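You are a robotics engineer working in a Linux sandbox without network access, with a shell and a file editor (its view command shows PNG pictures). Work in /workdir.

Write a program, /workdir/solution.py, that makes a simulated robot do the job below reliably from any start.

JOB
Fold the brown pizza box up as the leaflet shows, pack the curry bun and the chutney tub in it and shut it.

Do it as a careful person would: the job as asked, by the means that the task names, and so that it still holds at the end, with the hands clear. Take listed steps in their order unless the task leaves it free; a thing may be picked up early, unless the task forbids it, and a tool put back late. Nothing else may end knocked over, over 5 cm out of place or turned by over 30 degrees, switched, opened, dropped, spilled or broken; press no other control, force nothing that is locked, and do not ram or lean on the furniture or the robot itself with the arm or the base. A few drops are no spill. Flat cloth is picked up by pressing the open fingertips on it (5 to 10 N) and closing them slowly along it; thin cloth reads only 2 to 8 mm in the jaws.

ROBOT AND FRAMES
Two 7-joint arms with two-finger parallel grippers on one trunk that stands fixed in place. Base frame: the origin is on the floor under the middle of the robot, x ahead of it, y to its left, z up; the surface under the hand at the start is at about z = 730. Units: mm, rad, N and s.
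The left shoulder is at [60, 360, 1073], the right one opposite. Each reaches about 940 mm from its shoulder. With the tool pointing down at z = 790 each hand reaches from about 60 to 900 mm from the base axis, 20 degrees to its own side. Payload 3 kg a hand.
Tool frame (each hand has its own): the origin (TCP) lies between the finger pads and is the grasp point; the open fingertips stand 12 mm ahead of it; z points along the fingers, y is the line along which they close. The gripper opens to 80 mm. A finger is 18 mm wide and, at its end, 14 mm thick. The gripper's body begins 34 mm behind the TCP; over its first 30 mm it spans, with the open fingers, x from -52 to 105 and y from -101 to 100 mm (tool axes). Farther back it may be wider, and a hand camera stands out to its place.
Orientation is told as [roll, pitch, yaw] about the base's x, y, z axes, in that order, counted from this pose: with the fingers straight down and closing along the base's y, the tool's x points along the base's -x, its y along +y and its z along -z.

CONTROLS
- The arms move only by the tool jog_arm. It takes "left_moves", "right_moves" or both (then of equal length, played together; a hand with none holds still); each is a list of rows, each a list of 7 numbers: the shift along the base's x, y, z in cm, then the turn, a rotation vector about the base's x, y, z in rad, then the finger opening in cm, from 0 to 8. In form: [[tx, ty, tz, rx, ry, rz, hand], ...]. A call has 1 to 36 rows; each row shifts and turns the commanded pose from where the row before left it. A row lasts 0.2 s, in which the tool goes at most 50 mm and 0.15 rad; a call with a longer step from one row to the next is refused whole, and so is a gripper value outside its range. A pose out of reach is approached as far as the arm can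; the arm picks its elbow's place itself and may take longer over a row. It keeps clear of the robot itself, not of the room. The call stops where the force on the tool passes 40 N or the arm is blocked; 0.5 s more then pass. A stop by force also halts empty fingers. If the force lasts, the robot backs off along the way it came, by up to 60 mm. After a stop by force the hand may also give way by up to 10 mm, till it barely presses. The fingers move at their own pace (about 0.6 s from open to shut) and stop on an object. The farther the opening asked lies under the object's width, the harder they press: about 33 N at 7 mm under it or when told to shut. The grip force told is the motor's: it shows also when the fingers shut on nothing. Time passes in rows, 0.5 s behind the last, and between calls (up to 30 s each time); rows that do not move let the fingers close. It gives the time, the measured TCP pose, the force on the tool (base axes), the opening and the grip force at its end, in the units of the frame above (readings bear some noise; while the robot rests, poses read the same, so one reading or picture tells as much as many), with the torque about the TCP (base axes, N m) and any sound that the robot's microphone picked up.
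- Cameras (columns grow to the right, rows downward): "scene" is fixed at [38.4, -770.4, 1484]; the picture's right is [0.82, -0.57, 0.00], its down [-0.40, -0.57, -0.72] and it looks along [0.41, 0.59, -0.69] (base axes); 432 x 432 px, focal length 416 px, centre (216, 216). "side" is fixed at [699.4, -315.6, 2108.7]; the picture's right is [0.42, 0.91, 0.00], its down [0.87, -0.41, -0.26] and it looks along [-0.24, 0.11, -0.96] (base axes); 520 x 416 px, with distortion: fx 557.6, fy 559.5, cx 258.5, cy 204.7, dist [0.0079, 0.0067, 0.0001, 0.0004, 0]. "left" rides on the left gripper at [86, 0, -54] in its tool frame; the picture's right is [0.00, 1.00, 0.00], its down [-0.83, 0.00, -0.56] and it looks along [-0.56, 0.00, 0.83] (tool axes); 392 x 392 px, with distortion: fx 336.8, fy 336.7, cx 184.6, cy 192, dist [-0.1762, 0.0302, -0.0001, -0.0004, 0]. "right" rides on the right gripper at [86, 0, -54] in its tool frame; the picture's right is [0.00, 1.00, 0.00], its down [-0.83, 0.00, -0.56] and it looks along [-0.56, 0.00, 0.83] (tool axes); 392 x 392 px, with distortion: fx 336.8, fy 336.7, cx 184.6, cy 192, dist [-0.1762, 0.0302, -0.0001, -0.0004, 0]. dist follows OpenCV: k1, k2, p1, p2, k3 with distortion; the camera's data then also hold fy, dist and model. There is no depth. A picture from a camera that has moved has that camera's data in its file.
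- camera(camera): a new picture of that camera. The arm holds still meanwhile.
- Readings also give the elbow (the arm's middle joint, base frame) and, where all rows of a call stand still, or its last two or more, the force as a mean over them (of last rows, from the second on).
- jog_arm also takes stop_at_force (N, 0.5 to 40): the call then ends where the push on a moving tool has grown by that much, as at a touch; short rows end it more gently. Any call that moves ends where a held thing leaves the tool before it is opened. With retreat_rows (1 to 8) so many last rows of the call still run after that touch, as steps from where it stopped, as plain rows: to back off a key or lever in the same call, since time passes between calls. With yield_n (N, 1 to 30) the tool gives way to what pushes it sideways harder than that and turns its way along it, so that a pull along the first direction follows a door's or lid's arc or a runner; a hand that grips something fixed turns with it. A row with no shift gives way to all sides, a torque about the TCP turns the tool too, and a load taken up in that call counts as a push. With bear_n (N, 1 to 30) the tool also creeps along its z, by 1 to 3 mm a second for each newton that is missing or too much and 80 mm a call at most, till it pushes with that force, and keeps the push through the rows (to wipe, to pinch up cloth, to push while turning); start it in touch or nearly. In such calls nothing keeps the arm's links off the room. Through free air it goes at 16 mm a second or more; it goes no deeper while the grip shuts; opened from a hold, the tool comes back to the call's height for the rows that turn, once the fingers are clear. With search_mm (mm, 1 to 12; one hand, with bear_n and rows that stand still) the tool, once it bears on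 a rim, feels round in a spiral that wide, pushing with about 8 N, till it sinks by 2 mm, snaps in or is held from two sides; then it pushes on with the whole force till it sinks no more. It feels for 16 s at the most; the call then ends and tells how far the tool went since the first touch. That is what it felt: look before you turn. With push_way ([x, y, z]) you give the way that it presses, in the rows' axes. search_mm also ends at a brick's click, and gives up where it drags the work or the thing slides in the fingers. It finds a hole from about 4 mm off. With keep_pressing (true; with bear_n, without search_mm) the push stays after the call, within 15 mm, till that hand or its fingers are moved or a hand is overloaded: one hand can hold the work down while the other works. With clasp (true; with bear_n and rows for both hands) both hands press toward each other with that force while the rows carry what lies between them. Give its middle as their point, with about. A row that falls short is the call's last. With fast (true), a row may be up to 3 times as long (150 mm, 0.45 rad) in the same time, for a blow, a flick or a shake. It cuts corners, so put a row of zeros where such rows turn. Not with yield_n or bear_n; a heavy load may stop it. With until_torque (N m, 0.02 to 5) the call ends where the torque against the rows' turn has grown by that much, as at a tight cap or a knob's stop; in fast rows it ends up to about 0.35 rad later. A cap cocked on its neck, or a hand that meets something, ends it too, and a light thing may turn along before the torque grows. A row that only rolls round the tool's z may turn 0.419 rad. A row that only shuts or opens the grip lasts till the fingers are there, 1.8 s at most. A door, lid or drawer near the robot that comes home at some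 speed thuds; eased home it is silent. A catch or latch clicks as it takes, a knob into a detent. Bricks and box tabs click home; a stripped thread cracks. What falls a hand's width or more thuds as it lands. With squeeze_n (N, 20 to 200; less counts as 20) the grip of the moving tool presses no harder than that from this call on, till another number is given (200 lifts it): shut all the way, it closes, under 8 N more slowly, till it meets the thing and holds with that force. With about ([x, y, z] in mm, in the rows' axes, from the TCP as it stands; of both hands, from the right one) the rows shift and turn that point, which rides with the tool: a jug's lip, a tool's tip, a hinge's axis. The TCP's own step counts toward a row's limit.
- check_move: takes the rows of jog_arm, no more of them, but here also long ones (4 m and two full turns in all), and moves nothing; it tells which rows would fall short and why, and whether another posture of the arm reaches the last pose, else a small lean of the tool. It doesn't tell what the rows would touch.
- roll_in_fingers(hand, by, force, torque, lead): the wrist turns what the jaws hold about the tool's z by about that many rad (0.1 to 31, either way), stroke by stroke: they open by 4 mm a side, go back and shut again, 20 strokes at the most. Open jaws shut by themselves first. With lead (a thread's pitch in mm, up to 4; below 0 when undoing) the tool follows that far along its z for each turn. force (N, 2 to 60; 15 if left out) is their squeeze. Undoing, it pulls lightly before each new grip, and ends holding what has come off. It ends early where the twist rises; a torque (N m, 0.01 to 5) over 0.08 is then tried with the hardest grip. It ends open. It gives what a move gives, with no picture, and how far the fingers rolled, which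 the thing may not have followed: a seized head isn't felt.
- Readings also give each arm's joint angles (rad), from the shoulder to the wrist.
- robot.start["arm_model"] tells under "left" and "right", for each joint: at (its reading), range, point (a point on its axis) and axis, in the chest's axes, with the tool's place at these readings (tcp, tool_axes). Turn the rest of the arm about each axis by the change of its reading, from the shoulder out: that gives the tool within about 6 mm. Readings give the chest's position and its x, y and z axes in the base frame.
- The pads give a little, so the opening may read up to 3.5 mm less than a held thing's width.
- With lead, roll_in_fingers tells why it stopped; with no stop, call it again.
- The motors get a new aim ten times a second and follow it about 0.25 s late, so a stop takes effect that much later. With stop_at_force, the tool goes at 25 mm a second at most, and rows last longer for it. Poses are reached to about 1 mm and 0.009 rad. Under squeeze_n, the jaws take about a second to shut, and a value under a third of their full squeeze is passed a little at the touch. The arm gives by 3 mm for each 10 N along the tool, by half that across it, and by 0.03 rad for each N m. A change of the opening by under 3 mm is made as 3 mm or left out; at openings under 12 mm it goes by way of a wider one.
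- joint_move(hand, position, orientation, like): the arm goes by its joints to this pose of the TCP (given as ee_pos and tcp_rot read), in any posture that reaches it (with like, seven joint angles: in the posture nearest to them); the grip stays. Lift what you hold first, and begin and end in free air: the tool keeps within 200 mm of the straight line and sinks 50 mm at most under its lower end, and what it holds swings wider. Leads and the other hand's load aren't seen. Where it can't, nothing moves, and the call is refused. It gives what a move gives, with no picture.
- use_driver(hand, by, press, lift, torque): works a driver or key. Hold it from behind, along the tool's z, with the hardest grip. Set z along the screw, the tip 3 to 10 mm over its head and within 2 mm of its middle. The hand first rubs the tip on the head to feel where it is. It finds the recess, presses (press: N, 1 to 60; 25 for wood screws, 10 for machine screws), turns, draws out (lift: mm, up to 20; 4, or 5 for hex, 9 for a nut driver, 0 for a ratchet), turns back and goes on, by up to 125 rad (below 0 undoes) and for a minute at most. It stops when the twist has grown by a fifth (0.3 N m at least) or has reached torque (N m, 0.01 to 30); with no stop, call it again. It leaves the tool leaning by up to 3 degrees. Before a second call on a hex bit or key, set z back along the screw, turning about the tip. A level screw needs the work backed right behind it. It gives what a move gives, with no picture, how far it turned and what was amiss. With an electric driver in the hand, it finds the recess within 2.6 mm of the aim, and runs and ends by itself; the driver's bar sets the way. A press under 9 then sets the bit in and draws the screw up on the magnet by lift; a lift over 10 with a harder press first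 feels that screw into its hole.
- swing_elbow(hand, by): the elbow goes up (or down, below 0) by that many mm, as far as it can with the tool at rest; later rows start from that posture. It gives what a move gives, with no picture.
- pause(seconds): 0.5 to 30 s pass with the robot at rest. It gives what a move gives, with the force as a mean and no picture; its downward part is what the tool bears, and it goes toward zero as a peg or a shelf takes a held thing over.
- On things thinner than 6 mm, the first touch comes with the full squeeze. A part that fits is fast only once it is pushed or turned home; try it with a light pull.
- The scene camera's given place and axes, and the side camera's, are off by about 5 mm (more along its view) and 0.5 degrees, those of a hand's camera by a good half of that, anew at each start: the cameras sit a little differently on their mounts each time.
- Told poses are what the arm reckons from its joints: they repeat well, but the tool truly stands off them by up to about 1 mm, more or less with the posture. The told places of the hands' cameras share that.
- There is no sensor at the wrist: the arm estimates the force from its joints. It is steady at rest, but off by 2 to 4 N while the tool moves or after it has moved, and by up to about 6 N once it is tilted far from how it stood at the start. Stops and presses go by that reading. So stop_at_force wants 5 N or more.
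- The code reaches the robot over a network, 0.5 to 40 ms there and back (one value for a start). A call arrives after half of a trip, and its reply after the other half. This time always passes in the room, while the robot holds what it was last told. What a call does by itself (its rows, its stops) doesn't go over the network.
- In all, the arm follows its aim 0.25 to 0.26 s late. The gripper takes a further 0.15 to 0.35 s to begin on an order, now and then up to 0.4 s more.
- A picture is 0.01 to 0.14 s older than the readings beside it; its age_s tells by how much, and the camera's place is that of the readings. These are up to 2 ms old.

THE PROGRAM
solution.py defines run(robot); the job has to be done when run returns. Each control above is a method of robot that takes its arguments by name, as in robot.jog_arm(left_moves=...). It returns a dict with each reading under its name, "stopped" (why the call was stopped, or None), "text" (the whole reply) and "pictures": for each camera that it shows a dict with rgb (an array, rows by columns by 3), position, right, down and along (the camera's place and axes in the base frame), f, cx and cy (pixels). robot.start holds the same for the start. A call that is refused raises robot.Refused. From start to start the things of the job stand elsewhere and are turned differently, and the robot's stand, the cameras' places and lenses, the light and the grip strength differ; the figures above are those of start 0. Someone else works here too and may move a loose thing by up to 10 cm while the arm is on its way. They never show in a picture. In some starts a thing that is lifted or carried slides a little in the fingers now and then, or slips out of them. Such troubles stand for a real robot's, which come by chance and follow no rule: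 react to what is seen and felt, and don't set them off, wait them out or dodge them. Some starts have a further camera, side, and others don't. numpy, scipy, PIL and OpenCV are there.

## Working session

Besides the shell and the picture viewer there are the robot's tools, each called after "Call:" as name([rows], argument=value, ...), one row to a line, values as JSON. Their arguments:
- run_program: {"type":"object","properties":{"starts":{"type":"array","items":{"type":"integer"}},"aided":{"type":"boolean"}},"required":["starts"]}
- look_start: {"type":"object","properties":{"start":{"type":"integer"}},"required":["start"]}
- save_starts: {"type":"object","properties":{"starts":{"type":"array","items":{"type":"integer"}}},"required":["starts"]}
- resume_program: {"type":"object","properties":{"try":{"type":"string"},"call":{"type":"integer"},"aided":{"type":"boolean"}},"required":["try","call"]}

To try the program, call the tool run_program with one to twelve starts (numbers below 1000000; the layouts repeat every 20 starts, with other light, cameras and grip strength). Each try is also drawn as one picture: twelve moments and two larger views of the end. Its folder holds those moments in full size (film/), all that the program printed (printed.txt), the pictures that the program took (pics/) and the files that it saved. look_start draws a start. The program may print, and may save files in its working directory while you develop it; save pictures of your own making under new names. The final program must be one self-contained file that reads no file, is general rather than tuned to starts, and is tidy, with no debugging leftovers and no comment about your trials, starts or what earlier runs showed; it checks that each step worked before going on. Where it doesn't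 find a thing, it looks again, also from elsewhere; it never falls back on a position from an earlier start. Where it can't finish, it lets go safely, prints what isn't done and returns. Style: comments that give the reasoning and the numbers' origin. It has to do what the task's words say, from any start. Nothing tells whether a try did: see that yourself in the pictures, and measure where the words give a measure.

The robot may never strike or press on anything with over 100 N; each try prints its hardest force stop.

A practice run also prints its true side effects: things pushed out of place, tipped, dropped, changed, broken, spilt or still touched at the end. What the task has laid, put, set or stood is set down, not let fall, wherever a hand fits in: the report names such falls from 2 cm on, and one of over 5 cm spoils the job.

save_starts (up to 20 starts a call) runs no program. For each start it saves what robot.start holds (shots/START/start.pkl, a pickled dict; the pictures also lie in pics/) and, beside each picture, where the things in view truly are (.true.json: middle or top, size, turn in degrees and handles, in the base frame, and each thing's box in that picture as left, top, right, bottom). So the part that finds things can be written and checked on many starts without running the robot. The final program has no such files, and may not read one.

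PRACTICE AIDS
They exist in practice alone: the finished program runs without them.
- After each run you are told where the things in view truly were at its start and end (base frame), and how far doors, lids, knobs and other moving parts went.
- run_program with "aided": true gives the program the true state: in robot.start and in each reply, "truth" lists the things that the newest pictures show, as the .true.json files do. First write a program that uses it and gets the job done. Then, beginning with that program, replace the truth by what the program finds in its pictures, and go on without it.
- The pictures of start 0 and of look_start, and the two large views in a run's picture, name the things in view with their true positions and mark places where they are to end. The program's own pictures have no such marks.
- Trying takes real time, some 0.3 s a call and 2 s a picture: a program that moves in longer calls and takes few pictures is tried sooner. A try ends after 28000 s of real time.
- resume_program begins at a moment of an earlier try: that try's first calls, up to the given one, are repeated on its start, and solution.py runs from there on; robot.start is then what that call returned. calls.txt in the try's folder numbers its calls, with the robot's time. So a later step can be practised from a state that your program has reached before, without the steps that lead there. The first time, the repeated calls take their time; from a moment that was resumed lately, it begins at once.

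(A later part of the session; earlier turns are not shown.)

```bash
cd /workdir; cat src/d_hands.py; cat dev/wrap.py dev/devjob.py
```

```text
# ---------------------------------------------------------------------------------------- moving

class Hands:
    """Moves the hands. Places are those of the fingertips' middle, in the frame last set."""

    # Joint angles with the elbows swung out (about 35 and 55 degrees), which keeps the wrists apart.
    POSTURE = {LEFT: [-0.28, 0.68, 1.15, 2.13, -0.83, 0.89, -0.2],
               RIGHT: [1.68, -0.96, -1.52, 2.63, -1.2, 1.07, -0.47]}
    SHOULDER = {LEFT: vec(60, 360), RIGHT: vec(60, -360)}
    ROWS_A_CALL = 36
    ROW_TURN = 0.13        # rad, under the 0.15 allowed

    def __init__(self, robot):
        self.robot = robot
        self.reading = robot.start
        self.aim = {hand: self.pose(hand) for hand in (LEFT, RIGHT)}
        self.grip = {LEFT: OPEN, RIGHT: OPEN}
        self.set_frame(0, 0, 0)

    def set_frame(self, x, y, yaw):
        self.origin, self.axes = vec(x, y, TABLE_Z), turn_z(yaw)

    def pose(self, hand):
        """Measured TCP and tool axes in the base frame."""
        turn = Rotation.from_euler('xyz', self.reading[hand + '_tcp_rot']).as_matrix()
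        return vec(*self.reading[hand + '_ee_pos']), turn @ DOWN

    def _tip_of(self, tcp, tool):
        return self.axes.T @ (tcp + TIP_AHEAD * tool[:, 2] - self.origin)

    def tip(self, hand):
        return self._tip_of(*self.pose(hand))

    def aimed_tip(self, hand):
        return self._tip_of(*self.aim[hand])

    def aimed_tool(self, hand):
        return self.axes.T @ self.aim[hand][1]

    def force(self, hand):
        return self.axes.T @ vec(*self.reading[hand + '_contact_force'])

    def opening(self, hand):
        return self.reading[hand + '_opening']

    def reachable(self, hand, tip):
        """The nearest place at that height which the arm reaches with the fingers down. The higher the
        hand, the sooner the elbow is fully bent."""
        away = (self.origin + self.axes @ vec(*tip))[:2] - self.SHOULDER[hand]
        distance = np.linalg.norm(away)
        change = np.clip(distance, np.interp(tip[2], (10, 75, 170), (245, 305, 320)), 795) - distance
        return vec(*tip) + self.axes.T @ vec(*unit(away), 0) * change

    def _placed(self, tip, tool):
        tool = self.axes @ tool
        return self.origin + self.axes @ vec(*tip) - TIP_AHEAD * tool[:, 2], tool

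    def _rows(self, hand, stops, tool, grip, step, least=1):
        """Rows through the stops: each a place, or a pair of a place and tool axes."""
        tool = self.aimed_tool(hand) if tool is None else tool
        grip = self.grip[hand] if grip is None else grip
        rows, (tcp, axes) = [], self.aim[hand]
        for stop in stops:
            to_tcp, to_axes = self._placed(*stop) if len(stop) == 2 else self._placed(stop, tool)
            shift, turn = to_tcp - tcp, Rotation.from_matrix(to_axes @ axes.T).as_rotvec()
            count = max(least, math.ceil(np.linalg.norm(shift) / step), math.ceil(np.linalg.norm(turn) / self.ROW_TURN))
            rows += [[float(n) for n in (*shift / count / 10, *turn / count, grip / 10)]] * count
            tcp, axes = to_tcp, to_axes
        return rows

    def _play(self, rows, **options):
        length = max(map(len, rows.values()))
        rows = {hand: own + [[0.0] * 6 + own[-1][6:]] * (length - len(own)) for hand, own in rows.items()}
        for first in range(0, length, self.ROWS_A_CALL):
            part = {hand: own[first:first + self.ROWS_A_CALL] for hand, own in rows.items()}
            self.reading = self.robot.jog_arm(**{hand + '_moves': own for hand, own in part.items()}, **options)
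            for hand, own in part.items():
                tcp, axes = self.aim[hand]
                for row in own:
                    tcp, axes = tcp + 10 * vec(*row[:3]), Rotation.from_rotvec(row[3:6]).as_matrix() @ axes
                self.aim[hand], self.grip[hand] = (tcp, axes), 10 * own[-1][6]
            short = [f'{key}: {text}' for key, text in self.reading.items() if 'out of reach' in key]
            if self.reading['stopped'] or short:
                self.aim = {hand: self.pose(hand) for hand in self.aim}
                raise Failed(short[0] if short else self.reading['stopped'])

    def go(self, hand, *stops, tool=None, grip=None, step=40, **options):
        """Through the stops, at most step mm a row."""
        self._play({hand: self._rows(hand, stops, tool, grip, step)}, **options)

    def fly(self, hand, *stops, **options):
        """A move that ends in free air. The arm settles about 1 mm off its aim; taking the measured
        pose as the aim makes the next move correct that."""
        self.go(hand, *stops, **options)
        self.aim[hand] = self.pose(hand)

    def fly_both(self, left, right, grip=None):
        """Each hand to one stop, in step with the other, so that they keep their distance on the way."""
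        stops = {LEFT: [left], RIGHT: [right]}
        count = max(len(self._rows(hand, stops[hand], None, grip, 40)) for hand in stops)
        self._play({hand: self._rows(hand, stops[hand], None, grip, 40, count) for hand in stops})
        self.aim = {hand: self.pose(hand) for hand in self.aim}

    def shift(self, hand, *by, **options):
        self.go(hand, self.aimed_tip(hand) + by, **options)

    def jaws(self, hand, grip, rows=3, **options):
        """A light touch that ends while the jaws move stops the call as a lost load; they go on regardless."""
        try:
            self.go(hand, *[self.aimed_tip(hand)] * rows, grip=grip, **options)
        except Failed as trouble:
            if 'left the tool' not in str(trouble):
                raise

    def wait(self, seconds):
        self.reading = self.robot.pause(seconds=seconds)

    def take_posture(self, hand, tip, tool):
        tcp, axes = self._placed(tip, tool)
        angles = Rotation.from_matrix(axes @ DOWN.T).as_euler('xyz')
        self.reading = self.robot.joint_move(hand=hand, position=tcp.tolist(), orientation=angles.tolist(),
                                             like=self.POSTURE[hand])
        self.aim[hand] = self.pose(hand)
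        if self.reading['stopped']:
            raise Failed(self.reading['stopped'])


# ---- development harness (never part of the final program)
import pickle as _pickle, base64 as _b64, traceback as _tb, time as _time
np.set_printoptions(precision=1, suppress=True, linewidth=200)
_LOG = open('log.txt', 'w', buffering=1)
def log(*a): print(*a, file=_LOG)
_SHORT = {'left side':'Ls','right side':'Rs','left front ear':'Lfe','right front ear':'Rfe','left back ear':'Lbe','right back ear':'Rbe','front wall':'fw','wall top':'wt','inner wall':'iw','back wall':'bw','lid':'lid','left lid wing':'Lw','right lid wing':'Rw','lid flap':'fl'}
class Spy:
    """Passes calls on, and logs each with the truth if there is any."""
    def __init__(s, robot, n=0):
        s._r = robot; s.start = robot.start; s.Refused = robot.Refused; s.n = n; s.seen = {}; s.hands = None; s.shots = []; s.truth = {}; s.t0 = _time.time()
    def __getattr__(s, name):
        def call(**kw):
            import sys
            s.n += 1
            f = sys._getframe(1); who = []
            while f:
                n = f.f_code.co_name
                if not n.startswith(('_', '<')) and n not in ('go', 'fly', 'shift', 'jaws', 'go_both', 'run', 'call'): who.append(n)
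                f = f.f_back
            try: r = getattr(s._r, name)(**kw)
            except Exception as e:
                log(f'[{s.n}] {name} REFUSED {e}'); raise
            s.note(name, kw, r, who[0] if who else '')
            return r
        return call
    def note(s, name, kw, r, who):
        out = f'[{s.n}] {who}'
        H = s.hands
        if name == 'camera':
            s.shots.append({'n': s.n, 'cam': kw['camera'], 'pic': r['pictures'][kw['camera']], 'truth': r.get('truth'), 'reading': {k: v for k, v in H.reading.items() if k not in ('pictures', 'truth', 'text', 'arm_model')}})
            out += ' cam ' + kw['camera']
        elif H is not None and 'left_ee_pos' in r:
            old = H.reading; H.reading = r
            for h in (LEFT, RIGHT):
                if h + '_moves' in kw or kw.get('hand') == h or np.linalg.norm(H.force(h)) > 9:
                    out += ' %s(%.1f %.1f %.1f) F(%.0f %.0f %.0f)' % (h[0].upper(), *H.tip(h), *H.force(h))
                    if r[h + '_grip_force'] > 0.8 and r[h + '_opening'] > 1: out += ' g%.1f/%.1fN' % (r[h + '_opening'], r[h + '_grip_force'])
            H.reading = old
        if r.get('truth'): s.truth.update({t['name']: t for t in r['truth']})
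        for k, v in _SHORT.items():
            t = s.truth.get('brown pizza box ' + k)
            if t and abs(t['now'] - s.seen.get(v, 0)) > 2.2: s.seen[v] = t['now']; out += f" {v}={t['now']:.0f}"
        for k, v in (('brown pizza box', 'box'), ('curry bun', 'bun'), ('chutney tub', 'tub'), ('serving board', 'board'), ('pizza box leaflet', 'leaf')):
            t = s.truth.get(k)
            if t:
                now = np.array(t['centre'] + [(t['yaw'] + (360 if v == 'box' else 180)) % 360 - 180, t['tilt']])
                if v not in s.seen or np.abs(now - s.seen[v]).max() > 1.5: s.seen[v] = now; out += ' %s<%.0f %.0f %.0f %.0f/%.0f>' % (v, *now)
        if r.get('stopped'): out += ' STOP ' + r['stopped'][:110]
        for k in r:
            if 'out of reach' in k: out += ' SHORT ' + r[k][:110]
        for l in r.get('text', '').split('\n'):
            if l and not l.startswith(('left', 'right', 'chest', 'time', 'stop')) and name != 'camera': out += ' | ' + l[:80]
        log(out)
    def dump(s):
        for d in s.shots: d['pic'] = dict(d['pic']); d['pic']['rgb'] = cv2.imencode('.png', np.asarray(d['pic']['rgb']))[1].tobytes()
        _pickle.dump(s.shots, open('shots.pkl', 'wb'))
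        log('real time %.0f s' % (_time.time() - s.t0))


_TN = {'left side':('side',1),'right side':('side',-1),'left front ear':('ear',1,1),'right front ear':('ear',-1,1),'left back ear':('ear',1,-1),'right back ear':('ear',-1,-1),'front wall':'front wall','wall top':'wall top','inner wall':'inner wall','back wall':'back wall','lid':'lid','left lid wing':('wing',1),'right lid wing':('wing',-1),'lid flap':'flap'}
_SN = {v: _SHORT[k] for k, v in _TN.items()}
_fit_box = fit_box
def fit_box(*a, **k):
    r = _fit_box(*a, **k); DevJob.share = r[1]; return r
class DevJob(Job):
    def true_box(s):
        T = s.robot.truth; b = T.get('brown pizza box')
        if b: return Box({'x': b['centre'][0], 'y': b['centre'][1], 'yaw': (b['yaw'] + 360) % 360 - 180., **{v: float(T['brown pizza box ' + k]['now']) for k, v in _TN.items() if 'brown pizza box ' + k in T}})
    def fit(s, box, pictures, changed=None):
        changed = changed or {}; t0 = _time.process_time(); err = None
        s.robot.fits.append({'n': s.robot.n, 'count': len(pictures), 'box': dict(box.values), 'changed': changed, 'cams': {h: (c.gains, c.offset.copy()) for h, c in s.cameras.items()}})
        try: Job.fit(s, box, pictures, changed)
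        except Failed as e: err = e
        s.report(changed, t0)
        if TRUST and s.true_box():
            T = s.true_box(); s.believe(T.but({k: 0.0 for k in PANELS if abs(T[k]) < 2.5 and not box[k]}))
        elif err: raise err
    def report(s, changed=(), t0=None):
        T = s.true_box(); out = '    fit %.2f' % DevJob.share + (' %.1fs' % (_time.process_time() - t0) if t0 else '')
        if T:
            d = s.box.place - T.place; out += ' err(%.1f %.1f %.1f)' % (*(turn_z(-T['yaw'])[:2, :2] @ d[:2]), d[2])
            out += ''.join(' %s %.0f/%.0f' % (_SN[k], s.box[k], T[k]) for k in _SN if k in changed or abs(s.box[k] - T[k]) > 6)
        else: out += ' at(%.1f %.1f %.1f)' % tuple(s.box.place) + ''.join(' %s %.0f' % (_SN[k], s.box[k]) for k in changed)
        log(out)
    def survey(s):
        Job.survey(s); s.report(); log('    spots', s.free_spot(215), s.free_spot(115), 'edge', s.table_edge, {t.name: p for t, p in s.last_seen.items()}, [c.offset * [1, 1, 1, 57, 57, 57] for c in s.cameras.values()])
    def attempt(s, name, step):
        if s.skip:
            s.skip = name != STATE['name']; return True
        if s.stop: return False
        log('==', name, 't=%.0f' % s.hands.reading['time'], 'elbows', [np.array(s.hands.reading[h + '_elbow']).round() for h in (LEFT, RIGHT)])
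        def logged():
            try: step()
            except Exception as e: log('!!', name, repr(e)[:300]); raise
        ok = Job.attempt(s, name, logged)
        st = {'name': name, 'n': s.robot.n, 'box': s.box.values, 'held': s.held, 'seen': {t.name: p for t, p in s.last_seen.items()}, 'cams': {h: c.__dict__ for h, c in s.cameras.items()},
              'hands': {k: v for k, v in s.hands.__dict__.items() if k not in ('robot', 'reading')}, 'reading': {k: v for k, v in s.hands.reading.items() if k not in ('pictures', 'truth', 'arm_model')}, 'spy': s.robot.seen,
              'extra': {k: v for k, v in s.__dict__.items() if k not in ('robot', 'hands', 'cameras', 'box', 'spot', 'held', 'last_seen', 'skip', 'stop')}}
        _pickle.dump(st, open('state_%s.pkl' % name.replace(' ', '_'), 'wb'))
        s.stop = bool(UNTIL and UNTIL in name)
        return ok
def run(robot):
    global STATE
    if robot.start['time'] < 1: STATE = None
    spy = Spy(robot); job = DevJob(spy); spy.hands = job.hands; job.skip = bool(STATE); job.stop = False; spy.fits = []
    if TRIES: job.TRIES = TRIES
    if STATE:
        spy.n = STATE['n']; spy.seen = STATE['spy']; job.box = Box(STATE['box']); job.held = STATE['held']; job.last_seen = {t: STATE['seen'][t.name] for t in (BUN, TUB)}
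        job.hands.__dict__.update(STATE['hands']); job.hands.reading = STATE['reading']; job.__dict__.update(STATE['extra'])
        for h, c in STATE['cams'].items(): job.cameras[h].__dict__.update(c)
    try: job.work()
    except Exception: log(_tb.format_exc()); raise
    finally:
        spy.dump(); _pickle.dump(spy.fits, open('fits.pkl', 'wb'))
```

```bash
cd /workdir; sed -n 1,300p src/e_job.py
```

```text
class Edge:
    """The free edge of a panel, and the lower corner of the finger that works on it."""

    def __init__(self, panel, hand, crease, outward, depth, tool, grip, corner):
        self.panel, self.hand, self.depth, self.tool, self.grip = panel, hand, depth, tool, grip
        self.outward = vec(*outward, 0)
        self.start = vec(*crease, 0) - corner[0] * self.outward - vec(0, 0, corner[1])

    @classmethod
    def hooked(cls, panel, hand, u, v, depth):
        """By the inner face of one finger of the open hand, rolled a little to keep the other one off the card."""
        sign = panel[1]
        return cls(panel, hand, (sign * u, v), (sign, 0), depth, turn_y(2.5 * sign) @ ACROSS[hand], OPEN, (39.5, -2.3))

    def at(self, out, up):
        """Where the fingertips' middle is with that corner so far out from the crease and up from the table."""
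        return self.start + out * self.outward + vec(0, 0, up)

    def arc(self, angle, into, under):
        """The corner against the panel standing at that angle, under mm below its edge and pressed into it."""
        c, s = cos_sin(angle)
        if angle > 90:
            out, up = (self.depth - under) * c, (self.depth - under) * s
        else:
            out, up = (self.depth - into) * c, (self.depth - 0.3 * into) * s - under
        return self.at(out + CARD / 2 * s, up + CARD / 2 * (1 - c))


def on_lid(back_wall, lid, along, u=0.0, inside=0.0):
    """A place on the lid's outer face, along mm from its crease, with back wall and lid at these angles."""
    turn, shift = Box({'back wall': back_wall, 'lid': lid}).frames()['lid']
    return turn @ vec(u, LID_V - along, inside) + shift - vec(0, 0, TABLE_Z)


def check(condition, trouble):
    if not condition:
        raise Failed(trouble)


# --------------------------------------------------------------------------------------- the job

class Job:
    TRIES = 3
    HOME = {LEFT: (470, 60, 200), RIGHT: (470, -480, 200)}      # free air with room for a joint move
    BEST_SPOT = vec(450, -135)      # both hands reach all of the blank here
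    VIEW_HEIGHT = 170               # from here a camera takes in the blank's whole width

    def __init__(self, robot):
        self.robot = robot
        self.hands = Hands(robot)
        self.cameras = {LEFT: Camera(), RIGHT: Camera()}
        self.box = Box()
        self.clutter = self.table_edge = None
        self.last_seen = {}     # of bun and tub
        self.held = None        # hand and v at which the box is pressed down

    def steps(self):
        return [('find the blank', self.survey),
                ('fold the near side up', lambda: self.fold_side(NEAR)),
                ('move the blank to free room', lambda: self.move_box(215)),
                ('fold the far side up', lambda: self.fold_side(FAR)),
                ('fold the back ears in', lambda: self.fold_ears(BACK, 150)),
                ('fold the front ears in', lambda: self.fold_ears(FRONT, 105)),
                ('fold the front wall up', self.fold_front_wall),
                ('lock the inner wall', self.lock_inner_wall),
                ('move the tray within reach', self.move_tray),
                ('set the back ears', lambda: self.fold_ears(BACK, 165, dwell=8)),
                ('fold the near wing', lambda: self.fold_wing(NEAR)),
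                ('fold the far wing', lambda: self.fold_wing(FAR)),
                ('fold the flap', self.fold_flap),
                ('raise back wall and lid', self.raise_lid),
                ('pack the curry bun', lambda: self.pack(BUN)),
                ('pack the chutney tub', lambda: self.pack(TUB)),
                ('shut the box', self.shut)]

    def work(self):
        steps = self.steps()
        for done, (name, step) in enumerate(steps):
            if not self.attempt(name, step):
                print('Not done:', '; '.join(name for name, _ in steps[done:]))
                return
        print('The box is folded, packed and shut.')

    def attempt(self, name, step):
        for tried in range(self.TRIES):
            try:
                if tried:
                    self.find_again()
                step()
                return True
            except (Failed, self.robot.Refused) as trouble:
                print(f'Could not {name}: {trouble}')
                self.let_go()
        return False

    def let_go(self):
        """Opens jaws that hold something and lifts both hands off the work."""
        self.held = None
        for hand in (LEFT, RIGHT):
            try:
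                if self.hands.opening(hand) > 1.5:
                    self.hands.jaws(hand, min(self.hands.opening(hand) + 16, OPEN))
                u, v, w = self.hands.tip(hand)
                self.hands.fly(hand, self.hands.reachable(hand, (u, v, max(w, 110))), step=20)
            except (Failed, self.robot.Refused) as trouble:
                print(f'The {hand} hand could not draw back: {trouble}')

    # ---- looking

    def picture(self, hand):
        data = self.robot.camera(camera=hand)['pictures'][hand]
        return Picture(self.cameras[hand], data, [
            (*self.hands.pose(each), hand_blocks(self.hands.opening(each), each == hand)) for each in (LEFT, RIGHT)])

    def believe(self, box):
        self.box = box
        self.hands.set_frame(*box.place)

    def fit(self, box, pictures, changed=None):
        """changed gives panels with the range of angles they may stand at; other folded ones may have crept."""
        changed = changed or {}
        box = sweep(box, pictures, [(name, range(low, high + 1, 4)) for name, (low, high) in changed.items()])
        loose = {name: 10 if name in changed else 3 for name in PANELS if name in changed or box[name]}
        box, share = fit_box(box, pictures, {'x': 6, 'y': 6, 'yaw': 2, **loose})
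        check(share > 0.35, 'the box is not seen where it was')
        self.believe(box)

    def look(self, hands, changed=None):
        self.fit(self.box, [self.picture(hand) for hand in hands], changed)

    def view(self, hand, v, height=VIEW_HEIGHT, u=0):
        return self.hands.reachable(hand, (u, v, height)), ACROSS[hand]

    def look_from(self, hand, v, changed=None, u=0):
        """From over the middle, a side or wing at 50 degrees has the outline of a flat one; from over its crease
        it has not."""
        self.hands.fly(hand, self.view(hand, v, u=u), grip=OPEN)
        self.look([hand], changed)

    def go_home(self):
        self.hands.set_frame(0, 0, 0)
        for hand in (RIGHT, LEFT):
            x, y, height = self.hands.tip(hand)
            if height < 200:
                self.hands.fly(hand, self.hands.reachable(hand, (x, y, 230)))
            self.hands.take_posture(hand, self.HOME[hand], ACROSS[hand])
        self.hands.set_frame(*self.box.place)

    def survey(self):
        """Finds the blank, the things and free room from high up, and learns the cameras' true places from
        the blank's outline seen from several sides."""
        hands, pictures = self.hands, []
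        hands.set_frame(0, 0, 0)
        tool = turn_y(24) @ DOWN        # the cameras then look nearly straight down
        for left_y, right_y in ((300, -90), (60, -370)):
            hands.fly_both(((430, left_y, 320), tool), ((430, right_y, 320), tool), grip=OPEN)
            pictures += [self.picture(LEFT), self.picture(RIGHT)]
        box, share = fit_box(TopView(pictures).find_box(Box()), pictures, {'x': 20, 'y': 20, 'yaw': 5})
        check(share > 0.2, 'no blank is in view')
        for thing in (BUN, TUB):
            self.last_seen[thing] = next((place for place in map(thing.find, pictures) if place is not None), None)

        self.believe(box)
        self.go_home()
        views = []
        for left_v, right_v, height in ((110, -130, self.VIEW_HEIGHT), (150, -240, 100)):
            hands.fly_both(self.view(LEFT, left_v, height), self.view(RIGHT, right_v, height))
            views += [self.picture(LEFT), self.picture(RIGHT)]
        box, share = fit_box(box, pictures + views, {'x': 20, 'y': 20, 'yaw': 5}, list(self.cameras.values()))
        check(share > 0.45, 'the blank is not seen alike from all sides')
        self.believe(box)
        top = TopView(pictures)
        self.clutter, self.table_edge = top.clutter(box), top.table_edge()

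    def free_spot(self, front_room):
        """The place for the box, squared up to the robot, that leaves the hands room all round it."""
        def cost(spot):
            low, high = spot + (-150, -375), spot + (170, front_room)
            intrusion = np.minimum(self.clutter - low, high - self.clutter).min(axis=1)
            return 20 * intrusion.max(initial=0) + np.linalg.norm(spot - self.BEST_SPOT)

        return min((vec(x, y) for x in np.arange(max(self.table_edge + 105, 380), 540, 5) for y in range(-270, -110, 5)),
                   key=cost)

    def find_again(self):
        """After a mishap: looks from both ends for the box as it was last folded."""
        if self.clutter is None:
            return
        self.go_home()
        self.hands.fly_both(self.view(LEFT, 150, 240), self.view(RIGHT, -230, 240), grip=OPEN)
        pictures, box = [self.picture(LEFT), self.picture(RIGHT)], self.box
        for reach in (120, 40, 15):
            box = sweep(box, pictures, [(name, box[name] + scale * np.linspace(-reach, reach, 17))
                                        for name, scale in (('x', 1), ('y', 1), ('yaw', 0.3))])
        self.fit(box, pictures)

    # ---- holding and moving the box

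    def release(self):
        if self.held:
            hand, v = self.held
            self.held = None
            self.hands.fly(hand, (0, v, 70))

    def hold(self, hand, v, other_v, force=27):
        """Presses the card onto the table with the open fingers, while the other hand waits at other_v.
        The friction of 27 N stands up to a bite; 40 N would stop the arm."""
        hands, other = self.hands, LEFT if hand == RIGHT else RIGHT
        if self.held == (hand, v):
            return
        self.release()
        stops = {hand: self.view(hand, v, 90), other: self.view(other, other_v)}
        hands.fly_both(stops[LEFT], stops[RIGHT], grip=OPEN)
        self.look([other, hand])
        hands.fly(hand, (0, v, 12), tool=ACROSS[hand], step=30)
        hands.go(hand, (0, v, 4), (0, v, 3 - force / 3.5), step=2)
        self.held = hand, v
        for _ in range(3):
            missing = force - hands.force(hand)[2]
            if missing < 2.5:
                return
            hands.shift(hand, 0, 0, -missing / 3, step=2.5)     # the arm gives 3 mm for 10 N
        check(hands.force(hand)[2] > force / 2, 'the holding hand meets nothing')

    def pinch_side(self, hand, sign, v, tool):
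        """Takes a side between the jaws, which sets it upright."""
        hands = self.hands
        hands.fly(hand, *[hands.reachable(hand, (sign * 92, v, w)) for w in (75, 48)], (sign * 92, v, 14),
                  tool=tool, grip=OPEN, step=25)
        hands.go(hand, (sign * 92, v, 9), (sign * BASE_U, v, 9), step=3)
        hands.jaws(hand, 0, rows=5, squeeze_n=35)
        check(1 < hands.opening(hand) < 8, 'the side is not between the jaws')

    def unpinch(self, hand):
        self.hands.jaws(hand, OPEN)
        u, v, _ = self.hands.aimed_tip(hand)
        self.hands.fly(hand, *[self.hands.reachable(hand, (u, v, w)) for w in (48, 75)])

    def move_box(self, front_room):
        """Slides the box to a free spot by its near side."""
        hands, goal = self.hands, vec(*self.free_spot(front_room), 0)
        for _ in range(self.TRIES):
            if (np.abs(self.box.place - goal) < (12, 15, 3)).all():
                return
            self.release()
            hands.set_frame(0, 0, 0)
            hands.fly(RIGHT, (470, -530, 170), tool=ACROSS[RIGHT])
            hands.set_frame(*self.box.place)
            self.look_from(LEFT, 60)
            self.pinch_side(LEFT, NEAR, 0, ACROSS[LEFT])
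            start = self.box.place
            hands.set_frame(0, 0, 0)
            hands.go(LEFT, *[(turn_z(yaw) @ vec(-BASE_U, 0, 9) + (x, y, 0), turn_z(yaw) @ ACROSS[LEFT])
                             for x, y, yaw in np.linspace(start, goal, 13)[1:]], step=15)
            self.believe(self.box.but(zip(Box.PLACE, goal)))
            self.unpinch(LEFT)
            hands.fly_both(self.view(LEFT, 110), self.view(RIGHT, -130))
            self.look([LEFT, RIGHT])
        raise Failed('the box does not follow the hand')

    def move_tray(self):
        """With the front folded up, the tray can come nearer to the left hand, which has to reach the lid."""
        if np.linalg.norm(self.box.place[:2] + (0, -187) - Hands.SHOULDER[LEFT]) > 792 or abs(self.box['yaw']) > 5:
            self.move_box(115)

    # ---- folding

    def pry(self, edge, into, view_v):
        """Gets a flat panel off the table. The fingertip stands on the table beside it, is pressed against
        its cut edge and takes it up by friction. Let go at 48 degrees, the panel stays some degrees up."""
        hands, hand, depth = self.hands, edge.hand, edge.depth
        for more in (0, 1, -1, 2):
            if self.box[edge.panel] > 6:
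                return
            hands.fly(hand, edge.at(depth + 7, 70), edge.at(depth + 7, 8), tool=edge.tool, grip=edge.grip, step=30)
            hands.go(hand, edge.at(depth + 6, 2.5), *[edge.at(depth + 6, up) for up in np.arange(1.6, -2.1, -0.9)], step=3)
            level = vec(0, 0, np.clip(hands.tip(hand)[2] - edge.at(0, 0)[2], -1, 1))
            bite = [edge.at(depth + 6, 0.8), edge.at(depth - 3.5, 0.8), edge.at(depth - 3.5, -2.5),
                    edge.at(depth - into - more, -2.5)]
            hands.go(hand, *(bite + level), step=2.5)
            hands.go(hand, *[edge.arc(angle, into + more + angle / 20, 2.5) + level for angle in range(6, 49, 7)], step=8)
            caught = (np.linalg.norm(hands.force(hand)) > 3.5
                      and np.linalg.norm(hands.tip(hand) - hands.aimed_tip(hand)) > 1.5)
            hands.go(hand, edge.at(depth + 6, 35), edge.at(depth + 6, 80), step=20)
            self.look_from(hand, view_v, {edge.panel: (0, 24)})
            if caught and self.box[edge.panel] > 2:
                return
        raise Failed('its edge does not come off the table')

    def bend(self, edge, top, under, dwell=0, press=()):
        """Slides the finger under a pried panel and carries it over to the angle top. Card keeps about 0.63
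        of what it is bent past 30 degrees, and more the longer it is kept there."""
        hands, hand, depth = self.hands, edge.hand, edge.depth
        rest = max(self.box[edge.panel], 0)
        out = depth * cos_sin(rest)[0]
        hands.fly(hand, edge.at(out + 8, depth + 30), edge.at(out + 8, 8), tool=edge.tool, grip=edge.grip, step=30)
        way = [edge.arc(angle, 5, under) for angle in (*range(20, top, 10), top) if angle > rest]
        hands.go(hand, edge.at(out + 5, 2), edge.at(out - 3, 2), *way, *press, step=6)
```

```bash
cd /workdir; sed -n 300,560p src/e_job.py; cat tmp/extra.py dev/ed.py
```

```text
        hands.go(hand, edge.at(out + 5, 2), edge.at(out - 3, 2), *way, *press, step=6)
        if dwell:
            hands.wait(dwell)
        back = [edge.arc(angle, 5, under) for angle in range(top - 10, 60, -15)]
        hands.go(hand, *back, edge.at(0.8 * depth + 5, 0.75 * depth), edge.at(0.8 * depth + 5, depth + 40), step=20)

    def fold_side(self, sign):
        edge = Edge.hooked(('side', sign), LEFT, BASE_U, 58, SIDE_DEEP)
        self.hold(RIGHT, -55, 130)
        self.pry(edge, 12, 130)
        self.bend(edge, 128, 10, dwell=20)
        self.look_from(LEFT, 130, {edge.panel: (0, 90)}, u=80 * sign)
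        check(self.box[edge.panel] > 50, 'it does not stay up')

    def fold_ears(self, end, top, dwell=0):
        """The outer finger of the half open hand sweeps each ear round its crease, 36 mm out from it."""
        hands, hand, grip = self.hands, LEFT if end == FRONT else RIGHT, 50
        if end == FRONT:
            self.hold(RIGHT, -55, 130)
        else:
            self.hold(LEFT, 55 if self.box['front wall'] else 112, -130, force=18)
        height = 25
        hands.fly(hand, hands.reachable(hand, (0, end * 170, 75)), (0, end * 170, height), tool=ACROSS[hand], grip=grip)
        for sign in (FAR, NEAR):
            slope = 1 / math.tan(math.radians(self.box['side', sign] + 5))
            roll = turn_y(-7 * sign)    # takes the wrist away from the leaflet, or from the right shoulder

            def against(angle, gap=0.0):
                c, s = cos_sin(angle)
                clear = FINGER_THICK / 2 * abs(c) + FINGER_WIDE / 2 * abs(s) + CARD / 2 + gap
                u, v = BASE_U + 30 * slope - 36 * s + clear * c, SIDE_V + 36 * c + clear * s
                return vec(sign * u, end * v, height + 22 * slope * s) - roll[:, 0] * sign * (grip + FINGER_THICK) / 2

            def beyond(tip):
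                return tip[0], end * 170, tip[2]

            first = max(self.box['ear', sign, end] - 25, 0)
            hands.go(hand, beyond(against(first, 14)), against(first, 14), tool=roll @ ACROSS[hand], step=30)
            hands.go(hand, *map(against, np.linspace(first, top, 11)), step=15)
            if dwell:
                hands.wait(dwell)
            hands.go(hand, *map(against, range(top - 15, 44, -15)), against(45, 10), beyond(against(45, 10)), step=20)
        hands.go(hand, hands.reachable(hand, (0, end * 170, 75)))
        ears = [('ear', sign, end) for sign in (FAR, NEAR)]
        self.believe(self.box.but(dict.fromkeys(ears, 0.63 * (top - 30) + 1.5 * dwell)))
        self.look_from(hand, 130 * end, dict.fromkeys(ears, (0, 110)))
        check(min(self.box[ear] for ear in ears) > 35, 'an ear still stands out')

    def fold_front_wall(self):
        """Front wall, wall top and inner wall go up as one, pushed with the side of the shut fingers."""
        edge = Edge('front wall', LEFT, (0, BASE_V), (0, 1), FRONT_EDGE_V - BASE_V, ACROSS[LEFT], 0, (-FINGER_WIDE / 2, 0))
        self.hold(RIGHT, -55, 130)
        self.pry(edge, 9, 170)
        self.bend(edge, 110, 15)
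        self.look_from(LEFT, 170, {'front wall': (0, 90)})
        check(self.box['front wall'] > 30, 'it does not stay up')

    def lock_inner_wall(self):
        """The rear finger pushes the inner wall over the ears and down, the jaws press it against the front
        wall till its tabs are in their slots. Meanwhile the right hand sets one side after the other
        upright, so that its ear gets between the two walls."""
        hands, leaning = self.hands, turn_x(15) @ ACROSS[RIGHT]     # away from the left hand
        self.release()
        self.pinch_side(RIGHT, FAR, -65, leaning)
        hands.shift(RIGHT, 0, 0, -7, step=2)
        hands.fly(LEFT, (0, 215, 110), (0, 215, 45), tool=DOWN, grip=30)
        roof = ((169, 50), (149, 62), (129, 72), (114, 76), (103, 71), (95, 64), (90, 57), (87, 52))
        hands.go(LEFT, *[(0, v, w) for v, w in roof], step=6)
        hands.shift(RIGHT, 0, 0, 7, step=3)
        self.unpinch(RIGHT)
        self.pinch_side(RIGHT, NEAR, -65, leaning)
        hands.go(LEFT, (0, 83, 45), (0, 81, 38), (0, 80, 30), (0, 80, 10), step=3)
        self.unpinch(RIGHT)
        hands.go(LEFT, (0, 80, 4.5), step=2)
        for _ in range(self.TRIES):
            hands.go(LEFT, *[(0, 85, 4.5)] * 8, grip=0, squeeze_n=200, step=2)
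            locked = hands.opening(LEFT) < 13       # three layers of card are 9 mm
            hands.jaws(LEFT, 30, rows=5)
            if locked:
                break
        hands.shift(LEFT, 0, 0, 60, step=20)
        check(locked, 'the two walls do not come together')
        hands.fly(LEFT, (0, 88, 56), grip=0)
        hands.go(LEFT, (0, 88, WALL_TOP - 6), step=2)
        hands.go(LEFT, (0, 88, 90))
        self.believe(self.box.but({'front wall': 90, 'wall top': 82, 'inner wall': 98, ('side', FAR): 88,
                                   ('side', NEAR): 88, ('ear', FAR, FRONT): 90, ('ear', NEAR, FRONT): 90}))
        hands.fly_both(self.view(LEFT, 130), self.view(RIGHT, -130), grip=OPEN)
        walls = dict.fromkeys(('front wall', ('side', FAR), ('side', NEAR)), (45, 95))
        self.look([LEFT, RIGHT], walls)
        check(min(self.box[name] for name in walls) > 80, 'the walls spring open')

    def fold_wing(self, sign):
        """A wing has to stand square by itself to pass inside the side: it is pressed down flat for a while."""
        if sign == NEAR:
            hand, v, view_v = LEFT, -187, -120
            self.hold(RIGHT, -298, view_v)
        else:
            hand, v, view_v = RIGHT, -278, -330
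            self.hold(LEFT, -165, view_v)
        edge = Edge.hooked(('wing', sign), hand, WING_U, v, WING_DEEP)
        self.pry(edge, 12, view_v)
        self.bend(edge, 160, 9, dwell=20, press=[edge.at(-25, up) for up in (9, 7, 5)])
        self.look_from(hand, view_v, {edge.panel: (0, 110)}, u=75 * sign)
        check(self.box[edge.panel] > 82, 'it springs back too far')

    def fold_flap(self):
        """The flap has to stay about 15 degrees short of square: its spring is what holds the lid shut."""
        place = 'flap', RIGHT, (0, FLAP_V), (0, -1), FLAP_DEEP
        self.hold(LEFT, -185, -350)
        self.pry(Edge(*place, DOWN, 0, (-FINGER_THICK, 0)), 8, -350)
        self.bend(Edge(*place, ACROSS[RIGHT], 0, (-FINGER_WIDE / 2, 0)), 145, 8)
        self.look_from(RIGHT, -350, {'flap': (0, 110)})
        check(self.box['flap'] > 55, 'it springs back too far')

    def raise_lid(self):
        """The lid is lifted by its far wing till it stays off the table, then pushed upright from behind."""
        hands = self.hands
        self.hold(LEFT, 55, -250, force=16)
        if self.box['back wall'] < 12:
            def by_wing(angle):
                return on_lid(angle, 0, 127, WING_U, 13.5), turn_x(15 - 0.8 * angle) @ ACROSS[RIGHT]

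            tip, tool = by_wing(0)
            hands.fly(RIGHT, tip + (0, -13, 50), tool=tool, grip=30)
            hands.go(RIGHT, tip, step=15)
            hands.jaws(RIGHT, 0, rows=5, squeeze_n=20)
            check(1 < hands.opening(RIGHT) < 8, 'the wing is not between the jaws')
            hands.go(RIGHT, *map(by_wing, (*range(5, 71, 6), *range(64, 21, -7))), step=25)
            hands.jaws(RIGHT, 30)
            hands.shift(RIGHT, *hands.aimed_tool(RIGHT)[:, 2] * -50)
            self.look_from(RIGHT, -300, {'back wall': (0, 45)})
            check(self.box['back wall'] > 12, 'the lid falls back onto the table')

        tool = turn_x(30) @ ACROSS[RIGHT]

        def behind(angle):
            return on_lid(min(angle, 90), max(angle - 90, 0), 160) - turn_x(30) @ vec(0, FINGER_WIDE / 2, 0)

        first = self.box['back wall'] - 4
        hands.fly(RIGHT, behind(first) + (0, -50, 90), behind(first) + (0, -45, 0), tool=tool, grip=0)
        hands.go(RIGHT, *map(behind, np.linspace(first, 103, 13)), step=20)
        hands.wait(30)
        hands.go(RIGHT, *map(behind, np.linspace(95, 35, 8)), behind(35) + (0, -40, 0), behind(35) + (0, -40, 60), step=25)
        self.release()
        hands.fly_both(self.view(LEFT, 130), self.view(RIGHT, -320, 200), grip=OPEN)
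        self.look([LEFT, RIGHT], {'back wall': (0, 80)})
        check(self.box['back wall'] > 30, 'the back wall does not stay up')

    # ---- packing

    def search(self, thing):
        """Looks where the thing was last seen, then round there, then all over the left hand's part of the table."""
        hands, last = self.hands, self.last_seen[thing]
        views = [(x, y, 260) for y in (120, 320, -100) for x in (400, 600)]
        if last is not None:
            views = [(*last[:2], 150), (*last[:2], 260)] + views
        hands.set_frame(0, 0, 0)
        for x, y, height in views:
            # Its camera stands 86 mm aside and looks 34 degrees inward: this brings the place between the fingers.
            hands.fly(LEFT, hands.reachable(LEFT, (x, y - 20 + 0.25 * height, height)), tool=ACROSS[LEFT], grip=OPEN)
            place = thing.find(self.picture(LEFT))
            if place is not None:
                return place
        raise Failed('it is nowhere to be seen')

    def hover(self, thing, place):
        """Comes close over the thing, jaws across it, till a last look finds it still there."""
        hands = self.hands
        for _ in range(4):
            yaw = (place[3] + 135) % 180 - 135 if thing is BUN else 0      # least turn to how it goes into the box
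            hands.set_frame(*place[:2], yaw)
            hands.fly(LEFT, (20, 0, 85), tool=DOWN, grip=72)
            seen = thing.find(self.picture(LEFT))
            if seen is not None and np.linalg.norm(seen[:2] - place[:2]) < 15:
                hands.set_frame(*seen[:2], yaw + ((seen[3] - yaw + 90) % 180 - 90 if thing is BUN else 0))
                self.last_seen[thing] = seen
                return seen
            place = self.search(thing) if seen is None else seen
        raise Failed('it does not lie still')

    def in_tray(self, thing, place):
        """Whether the thing stands on the base, clear of where wings and flap come down."""
        u, v, _ = turn_z(-self.box['yaw']) @ (place[:3] - vec(self.box['x'], self.box['y'], 0))
        extent = np.linalg.norm(turn_z(place[3] - self.box['yaw']) * thing.half_axes, axis=1)
        return abs(u) + extent[0] < 76 and -84 < v - extent[1] and v + extent[1] < 72 and place[2] < 12

    def pack(self, thing):
        hands = self.hands
        u, tool, grip = (-24, ACROSS[LEFT], 44.5) if thing is BUN else (40, DOWN, 41)
        place = self.search(thing)
        if self.in_tray(thing, place):
            return
        foot = BOARD if self.hover(thing, place)[2] > BOARD / 2 else CARD / 2
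        hands.fly(LEFT, (0, 0, 50), tool=DOWN)
        hands.go(LEFT, (0, 0, foot + 5), step=12)
        hands.jaws(LEFT, grip, rows=6, squeeze_n=20)
        if hands.reading['left_grip_force'] < 1.5:
            hands.jaws(LEFT, grip - 3, rows=6)
        check(hands.reading['left_grip_force'] > 1.2, 'the jaws close on nothing')
        over_foot = hands.tip(LEFT)[2] - foot
        height = WALL_TOP + 10 + over_foot
        hands.go(LEFT, (0, 0, height), step=10)
        hands.set_frame(*self.box.place)
        hands.fly(LEFT, (u, -5, height), tool=tool, step=20)
        hands.go(LEFT, (u, -5, CARD + over_foot + 4), step=10)
        hands.go(LEFT, (u, -5, CARD + over_foot), step=2)
        hands.jaws(LEFT, 62, rows=4)
        hands.go(LEFT, (u, -5, 90), step=20)
        hands.fly(LEFT, self.view(LEFT, 30, 150), grip=OPEN)
        picture = self.picture(LEFT)
        self.fit(self.box, [picture, self.picture(RIGHT)])
        place = self.last_seen[thing] = thing.find(picture)
        check(place is not None and self.in_tray(thing, place), 'it does not lie inside the tray')

    # ---- shutting

    def shut(self):
        """The front finger of the open right hand brings the lid over. The left fingertips first keep the tray
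        from sliding, then bend the flap in behind the front wall."""
        hands = self.hands
        back_wall, first = self.box['back wall'], self.box['back wall'] + self.box['lid'] - 7

        def pushing(angle):
            """angle counts back wall and lid together. The finger backs toward the crease to make room."""
            wall = min(back_wall + angle - first - 7, 90)
            along, lean = np.interp(angle, (110, 145, 160), (160, 87, 76)), np.interp(angle, (130, 160), (30, 20))
            corner = OPEN / 2 + FINGER_THICK * (180 - angle > lean)
            return on_lid(wall, angle - wall, along) - turn_x(lean) @ vec(0, corner, 0), turn_x(lean) @ DOWN

        hands.fly(LEFT, ((0, 170, 130), DOWN), ((0, 170, 130), ACROSS[RIGHT]), ((0, 125, 70), turn_x(-60) @ ACROSS[RIGHT]),
                  grip=0)
        hands.go(LEFT, (0, 96, 45), step=8)
        tip, tool = pushing(first)
        hands.fly(RIGHT, tip + (0, -50, 70), tip + (0, -25, 0), tool=tool, grip=OPEN)
        hands.go(RIGHT, *map(pushing, np.linspace(first, 150, 20)), step=15)
        hands.go(RIGHT, *map(pushing, (160, 166)), step=3)
        hands.go(LEFT, (0, 112, 45), (0, 112, 56.5), (0, 95, 56.5), step=8)
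        hands.go(LEFT, (0, 83, 56.5), step=2)
        hands.go(RIGHT, pushing(172), step=1)
        hands.go(LEFT, (0, 125, 58), step=5)
        for angle in (176, 180, 183):
            hands.go(RIGHT, pushing(angle), step=1)
            if np.linalg.norm(hands.force(RIGHT)) > 15:
                break
        hands.shift(RIGHT, 0, -4, 15, step=5)
        hands.fly(RIGHT, (0, -110, 130), step=20)
        hands.fly(LEFT, ((0, 170, 130), ACROSS[RIGHT]), ((0, 170, 150), DOWN))
        self.believe(self.box.but({'back wall': 89, 'lid': 91, 'flap': 88}))
        hands.fly_both(self.view(LEFT, 200, 110), self.view(RIGHT, -200, 110), grip=OPEN)
        self.look([LEFT, RIGHT], {'lid': (0, 96)})
        check(self.box['lid'] > 86, 'the lid does not stay down')


def run(robot):
    Job(robot).work()
_mt = Job.move_tray
def _move_tray(s):
    if s.clutter is None: s.clutter, s.table_edge = np.array([[560., 30]]), 300
    _mt(s)
Job.move_tray = _move_tray
def edit(f, *pairs):
    f = '/workdir/' + f; s = open(f).read()
    for a, b in pairs:
        assert s.count(a) == 1, (s.count(a), a)
        s = s.replace(a, b)
    open(f, 'w').write(s)
def between(f, a, b, new):
    """replaces from the start of a up to the start of b"""
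    f = '/workdir/' + f; s = open(f).read(); assert s.count(a) == 1, (s.count(a), a)
    i = s.index(a); j = s.index(b, i + 1); open(f, 'w').write(s[:i] + new + s[j:])
```

```bash
cd /workdir; ls runs | tail -5; ls runs/058*/; ./lg 058 | sed -n '/== raise back/,$p' | cut -c1-190
```

```text
056_start15
056_start5
057_start0
057_start4
058_start4
calls.txt
film
film.png
fits.pkl
log.txt
pics
printed.txt
shots.pkl
solution.py
state_fold_the_far_wing.pkl
state_fold_the_flap.pkl
state_fold_the_near_wing.pkl
state_move_the_tray_within_reach.pkl
state_pack_the_curry_bun.pkl
state_raise_back_wall_and_lid.pkl
state_set_the_back_ears.pkl
== raise back wall and lid t=525 elbows [array([ 252.,   97., 1053.]), array([  -8., -670., 1152.])]
[262] release L(-1.4 -184.9 69.3) F(-1 2 -2)
[263] fly_both L(0.3 54.1 90.7) F(-1 -1 -0) R(0.8 -251.0 169.6) F(-1 -1 0)
    fit 0.96 0.5s err(0.0 -0.2 0.4)
[266] hold L(0.4 55.6 12.5) F(-1 1 -1)
[267] hold L(0.6 54.5 3.2) F(-3 3 11)
[268] hold L(0.7 54.5 3.1) F(-4 4 15)
[269] raise_lid L(0.7 54.4 3.1) F(-4 4 15) R(80.4 -274.6 63.2) F(1 -0 1)
[270] raise_lid L(0.8 54.3 3.1) F(-4 3 15) R(82.8 -261.8 13.9) F(1 -0 0)
[271] raise_lid R(82.8 -262.4 14.5) F(2 0 1) g2.6/23.6N Lw=90 STOP stopped in row 2 (left hand): the force on the tool passed its limit at 40 N (the readings are from after the 
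!! raise back wall and lid Failed('stopped in row 2 (left hand): the force on the tool passed its limit at 40 N (the readings are from after the stop); the commanded pose is now the measured
[272] let_go L(1.1 54.1 3.2) F(-1 0 -1)
[273] let_go L(0.3 54.8 110.3) F(-1 0 0)
[274] let_go R(82.8 -262.5 14.5) F(1 -0 -0)
[275] let_go R(82.1 -261.5 109.5) F(0 -1 0)
[276] go_home R(524.7 -410.5 230.9) F(0 -1 -0)
[277] take_posture R(469.8 -480.1 200.2) F(-0 0 0)
[278] go_home L(475.9 -87.7 229.6) F(-1 1 -3)
[279] take_posture L(470.6 59.6 199.7) F(-1 0 0)
[280] fly_both L(-0.1 149.8 240.3) F(-0 0 -0) R(0.2 -229.9 240.1) F(0 -1 -1)
    fit 0.99 0.5s err(0.1 -0.8 0.2)
[283] fly_both L(-1.1 56.1 89.1) F(-1 -0 -1) R(-0.6 -250.3 169.8) F(-0 -0 -1)
    fit 0.97 0.5s err(0.0 -0.6 0.2)
[286] hold L(0.4 54.4 12.5) F(-1 1 0)
[287] hold L(-0.0 54.6 3.2) F(-5 2 11)
[288] hold L(-0.0 54.6 3.2) F(-5 3 14)
[289] hold L(-0.0 54.6 3.1) F(-5 3 16)
[290] raise_lid L(0.9 53.9 3.2) F(-4 2 15) R(81.6 -273.9 63.1) F(0 -1 0)
[291] raise_lid L(0.9 53.8 3.2) F(-4 3 16) R(82.0 -262.7 13.8) F(1 -1 1)
[292] raise_lid L(1.0 53.9 3.2) F(-3 2 15) R(82.6 -263.2 14.2) F(2 -4 1) g2.9/22.9N
[293] raise_lid L(1.4 53.3 3.2) F(-1 1 15) R(82.9 -245.0 78.4) F(1 1 1) g2.6/23.2N lid=7 box<471 -143 731 -6/0>
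[294] raise_lid L(1.3 53.2 3.2) F(-1 1 14) R(82.1 -245.7 76.8) F(-1 -0 -1) lid=-1
[295] raise_lid L(1.3 53.2 3.2) F(-0 1 14) R(82.3 -243.6 127.2) F(-0 -0 -1)
[296] look_from L(1.2 53.5 3.2) F(-1 0 13) R(0.2 -301.2 170.6) F(0 0 -1) bw=17
    fit 0.89 0.4s err(-0.7 -1.1 -0.0) bw 17/17
[298] raise_lid L(0.1 54.3 3.2) F(-1 1 15) R(1.1 -342.3 40.5) F(-1 -1 0) g6.7/1.3N
[299] raise_lid L(0.1 54.4 3.2) F(-1 0 14) R(-0.4 -65.1 196.7) F(0 -2 0) bw=91 lid=12
[300] wait L(0.1 54.4 3.2) F(-1 1 13)
[301] raise_lid L(0.1 54.3 3.2) F(-1 1 13) R(-0.3 -305.9 172.7) F(1 -1 -2) bw=42 lid=0
[302] release L(0.2 55.5 69.0) F(-0 1 -2)
[303] fly_both L(0.1 130.6 170.9) F(-0 1 -1) R(-0.6 -319.6 200.4) F(1 -0 -1)
    fit 0.95 0.8s err(0.4 -0.9 -0.1) bw 42/42
== pack the curry bun t=620 elbows [array([ 265.,  345., 1327.]), array([   1., -635., 1239.])]
[306] search L(617.0 120.1 149.9) F(-2 0 -0)
[308] hover L(20.6 0.7 84.7) F(-0 -0 -1)
[310] pack L(-0.7 -0.3 50.2) F(1 -0 -1)
[311] pack L(0.7 -0.2 17.1) F(1 -1 -1)
[312] pack L(0.5 -0.3 17.3) F(1 -1 -2) g39.6/11.9N STOP stopped in row 4 (left hand): the held thing left the tool; the commanded pose is now the measured one
[313] pack L(0.4 0.3 61.6) F(1 -1 -2) bun<612 98 757 141/0>
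[314] pack L(-24.7 -4.4 61.0) F(0 0 -1)
[315] pack L(-23.8 -5.0 13.3) F(-1 -0 -2)
[316] pack L(-23.6 -5.0 8.9) F(-1 0 -1)
[317] pack L(-23.6 -5.0 8.9) F(-1 0 -1)
[318] pack L(-23.7 -4.9 90.7) F(-1 0 -2)
[319] pack L(-0.2 29.1 150.7) F(-1 -0 -2)
    fit 0.90 0.6s err(0.6 -1.2 0.2)
!! pack the curry bun Failed('it does not lie inside the tray')
[322] let_go L(0.0 29.6 150.6) F(-1 -0 -2)
[323] let_go L(0.5 30.4 150.5) F(-1 0 -2)
[324] let_go R(0.9 -320.6 200.5) F(-1 -1 -0)
[325] let_go R(0.9 -320.6 200.5) F(-1 -1 -0)
[326] take_posture R(470.1 -480.8 199.8) F(-0 0 -1)
[327] go_home L(473.2 -111.9 230.4) F(-2 1 -1)
[328] take_posture L(470.4 60.3 199.8) F(-1 1 0)
[329] fly_both L(0.6 149.8 240.4) F(-1 -0 -2) R(-0.3 -228.8 240.4) F(-1 -2 -2)
    fit 0.91 0.5s err(-0.8 -1.5 -0.0) Lw 83/90
[332] search L(399.2 164.0 259.5) F(-2 -1 -1)
[334] hover L(19.8 -0.3 85.9) F(2 -2 -0)
[336] hover L(20.0 -0.7 84.1) F(0 -1 -2)
[338] pack L(-0.1 0.5 50.8) F(1 -1 -1)
[339] pack L(0.0 -0.1 12.4) F(0 -1 -0) STOP stopped in row 4 (left hand): the force on the tool passed its limit at 40 N (the readings are from after the 
!! pack the curry bun Failed('stopped in row 4 (left hand): the force on the tool passed its limit at 40 N (the readings are from after the stop); the commanded pose is now the measured one'
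[340] let_go L(0.0 -0.1 12.4) F(0 -0 -1)
[341] let_go L(-0.2 -0.5 109.6) F(-0 -2 -2)
[342] let_go R(467.7 159.2 240.4) F(0 1 -1)
[343] let_go R(467.7 159.2 240.4) F(0 1 -1)
real time 644 s
```

```bash
cd /workdir; ls dev tmp | head -80; grep -n "bun" -i dev/*.py | head -30; ls runs | tr '\n' ' '; sed -n '310,316p' runs/058*/calls.txt | cut -c1-300
```

```text
dev:
b0.py
b1.py
b2.py
devjob.py
e1.py
e2.py
e3.py
e4.py
ed.py
lib0.py
lib1.py
lib2.py
mk.py
off.py
p1.py
vis.py
wrap.py
x1.py
x2.py
x3.py

tmp:
a.png
b.png
extra.py
log.txt
mos.py
r.py
r020.png
r022.png
reach.py
reach2.py
s0.png
scenes0.png
scenes1.png
t1.py
t2.py
t3.py
t4.py
t5.py
t6.py
t7.py
tab.py
top.py
dev/devjob.py:51:        spy.n = STATE['n']; spy.seen = STATE['spy']; job.box = Box(STATE['box']); job.held = STATE['held']; job.last_seen = {t: STATE['seen'][t.name] for t in (BUN, TUB)}
dev/wrap.py:45:        for k, v in (('brown pizza box', 'box'), ('curry bun', 'bun'), ('chutney tub', 'tub'), ('serving board', 'board'), ('pizza box leaflet', 'leaf')):
dev/x1.py:35:    # bun
dev/x1.py:36:    b = spy.truth['curry bun']; yaw = (b['yaw'] + 90 + 135) % 180 - 135
dev/x1.py:45:    H.shift(LEFT, 0, 0, 12, step=6); spy.camera(camera='left'); log(H.opening(LEFT), H.reading['left_grip_force'], spy.truth['curry bun'])
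dev/x2.py:21:    b = spy.truth['curry bun']; yaw = (b['yaw'] + 90 + 135) % 180 - 135
dev/x2.py:29:    H.shift(LEFT, 0, 0, 12, step=6); spy.camera(camera='left'); log(H.opening(LEFT), H.reading['left_grip_force'], spy.truth['curry bun'])
dev/x2.py:30:    H.shift(LEFT, 0, 0, 20, step=10);  H.shift(LEFT, 80, 0, 0, step=25); H.shift(LEFT, -80, 0, 0, step=25); H.shift(LEFT, 0, 0, -20, step=10); log(spy.truth['curry bun'])
dev/x3.py:12:    b = spy.truth['curry bun']; yaw = (b['yaw'] + 90 + 135) % 180 - 135
dev/x3.py:22:    H.shift(LEFT, 0, 0, 12, step=6); spy.camera(camera='left'); log(H.opening(LEFT), H.reading['left_grip_force'], spy.truth['curry bun'])
dev/x3.py:23:    H.shift(LEFT, 0, 0, 20, step=10);  H.shift(LEFT, 80, 0, 0, step=25); H.shift(LEFT, -80, 0, 0, step=25); H.shift(LEFT, 0, 0, -20, step=10); log(spy.truth['curry bun'])
002_start0 003_start0 004_start4 005_start4 006_start4 007_start4 008_start4 009_start4 010_start4 011_start4 012_start4 013_start4 014_start4 015_start4 016_start4 017_start4 018_start4 019_start4 020_start4 021_start4 022_start4 023_start4 024_start4 025_start4 026_start4 027_start4 028_start4 029_start4 030_start4 031_start4 032_start4 033_start4 034_start4 035_start4 036_start4 037_start4 038_start4 039_start4 040_start4 041_start4 042_start4 043_start4 044_start4 045_start4 046_start4 047_start4 048_start4 049_start4 050_start4 051_start4 052_start4 053_start10 053_start13 053_start19 054_start10 054_start19 054_start6 055_start4 056_start15 056_start5 057_start0 057_start4 058_start4 310 625.7 s jog_arm
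311 626.8 s jog_arm
312 628.8 s jog_arm
313 630.9 s jog_arm
314 634.5 s jog_arm
315 636.0 s jog_arm
316 636.9 s jog_arm
```

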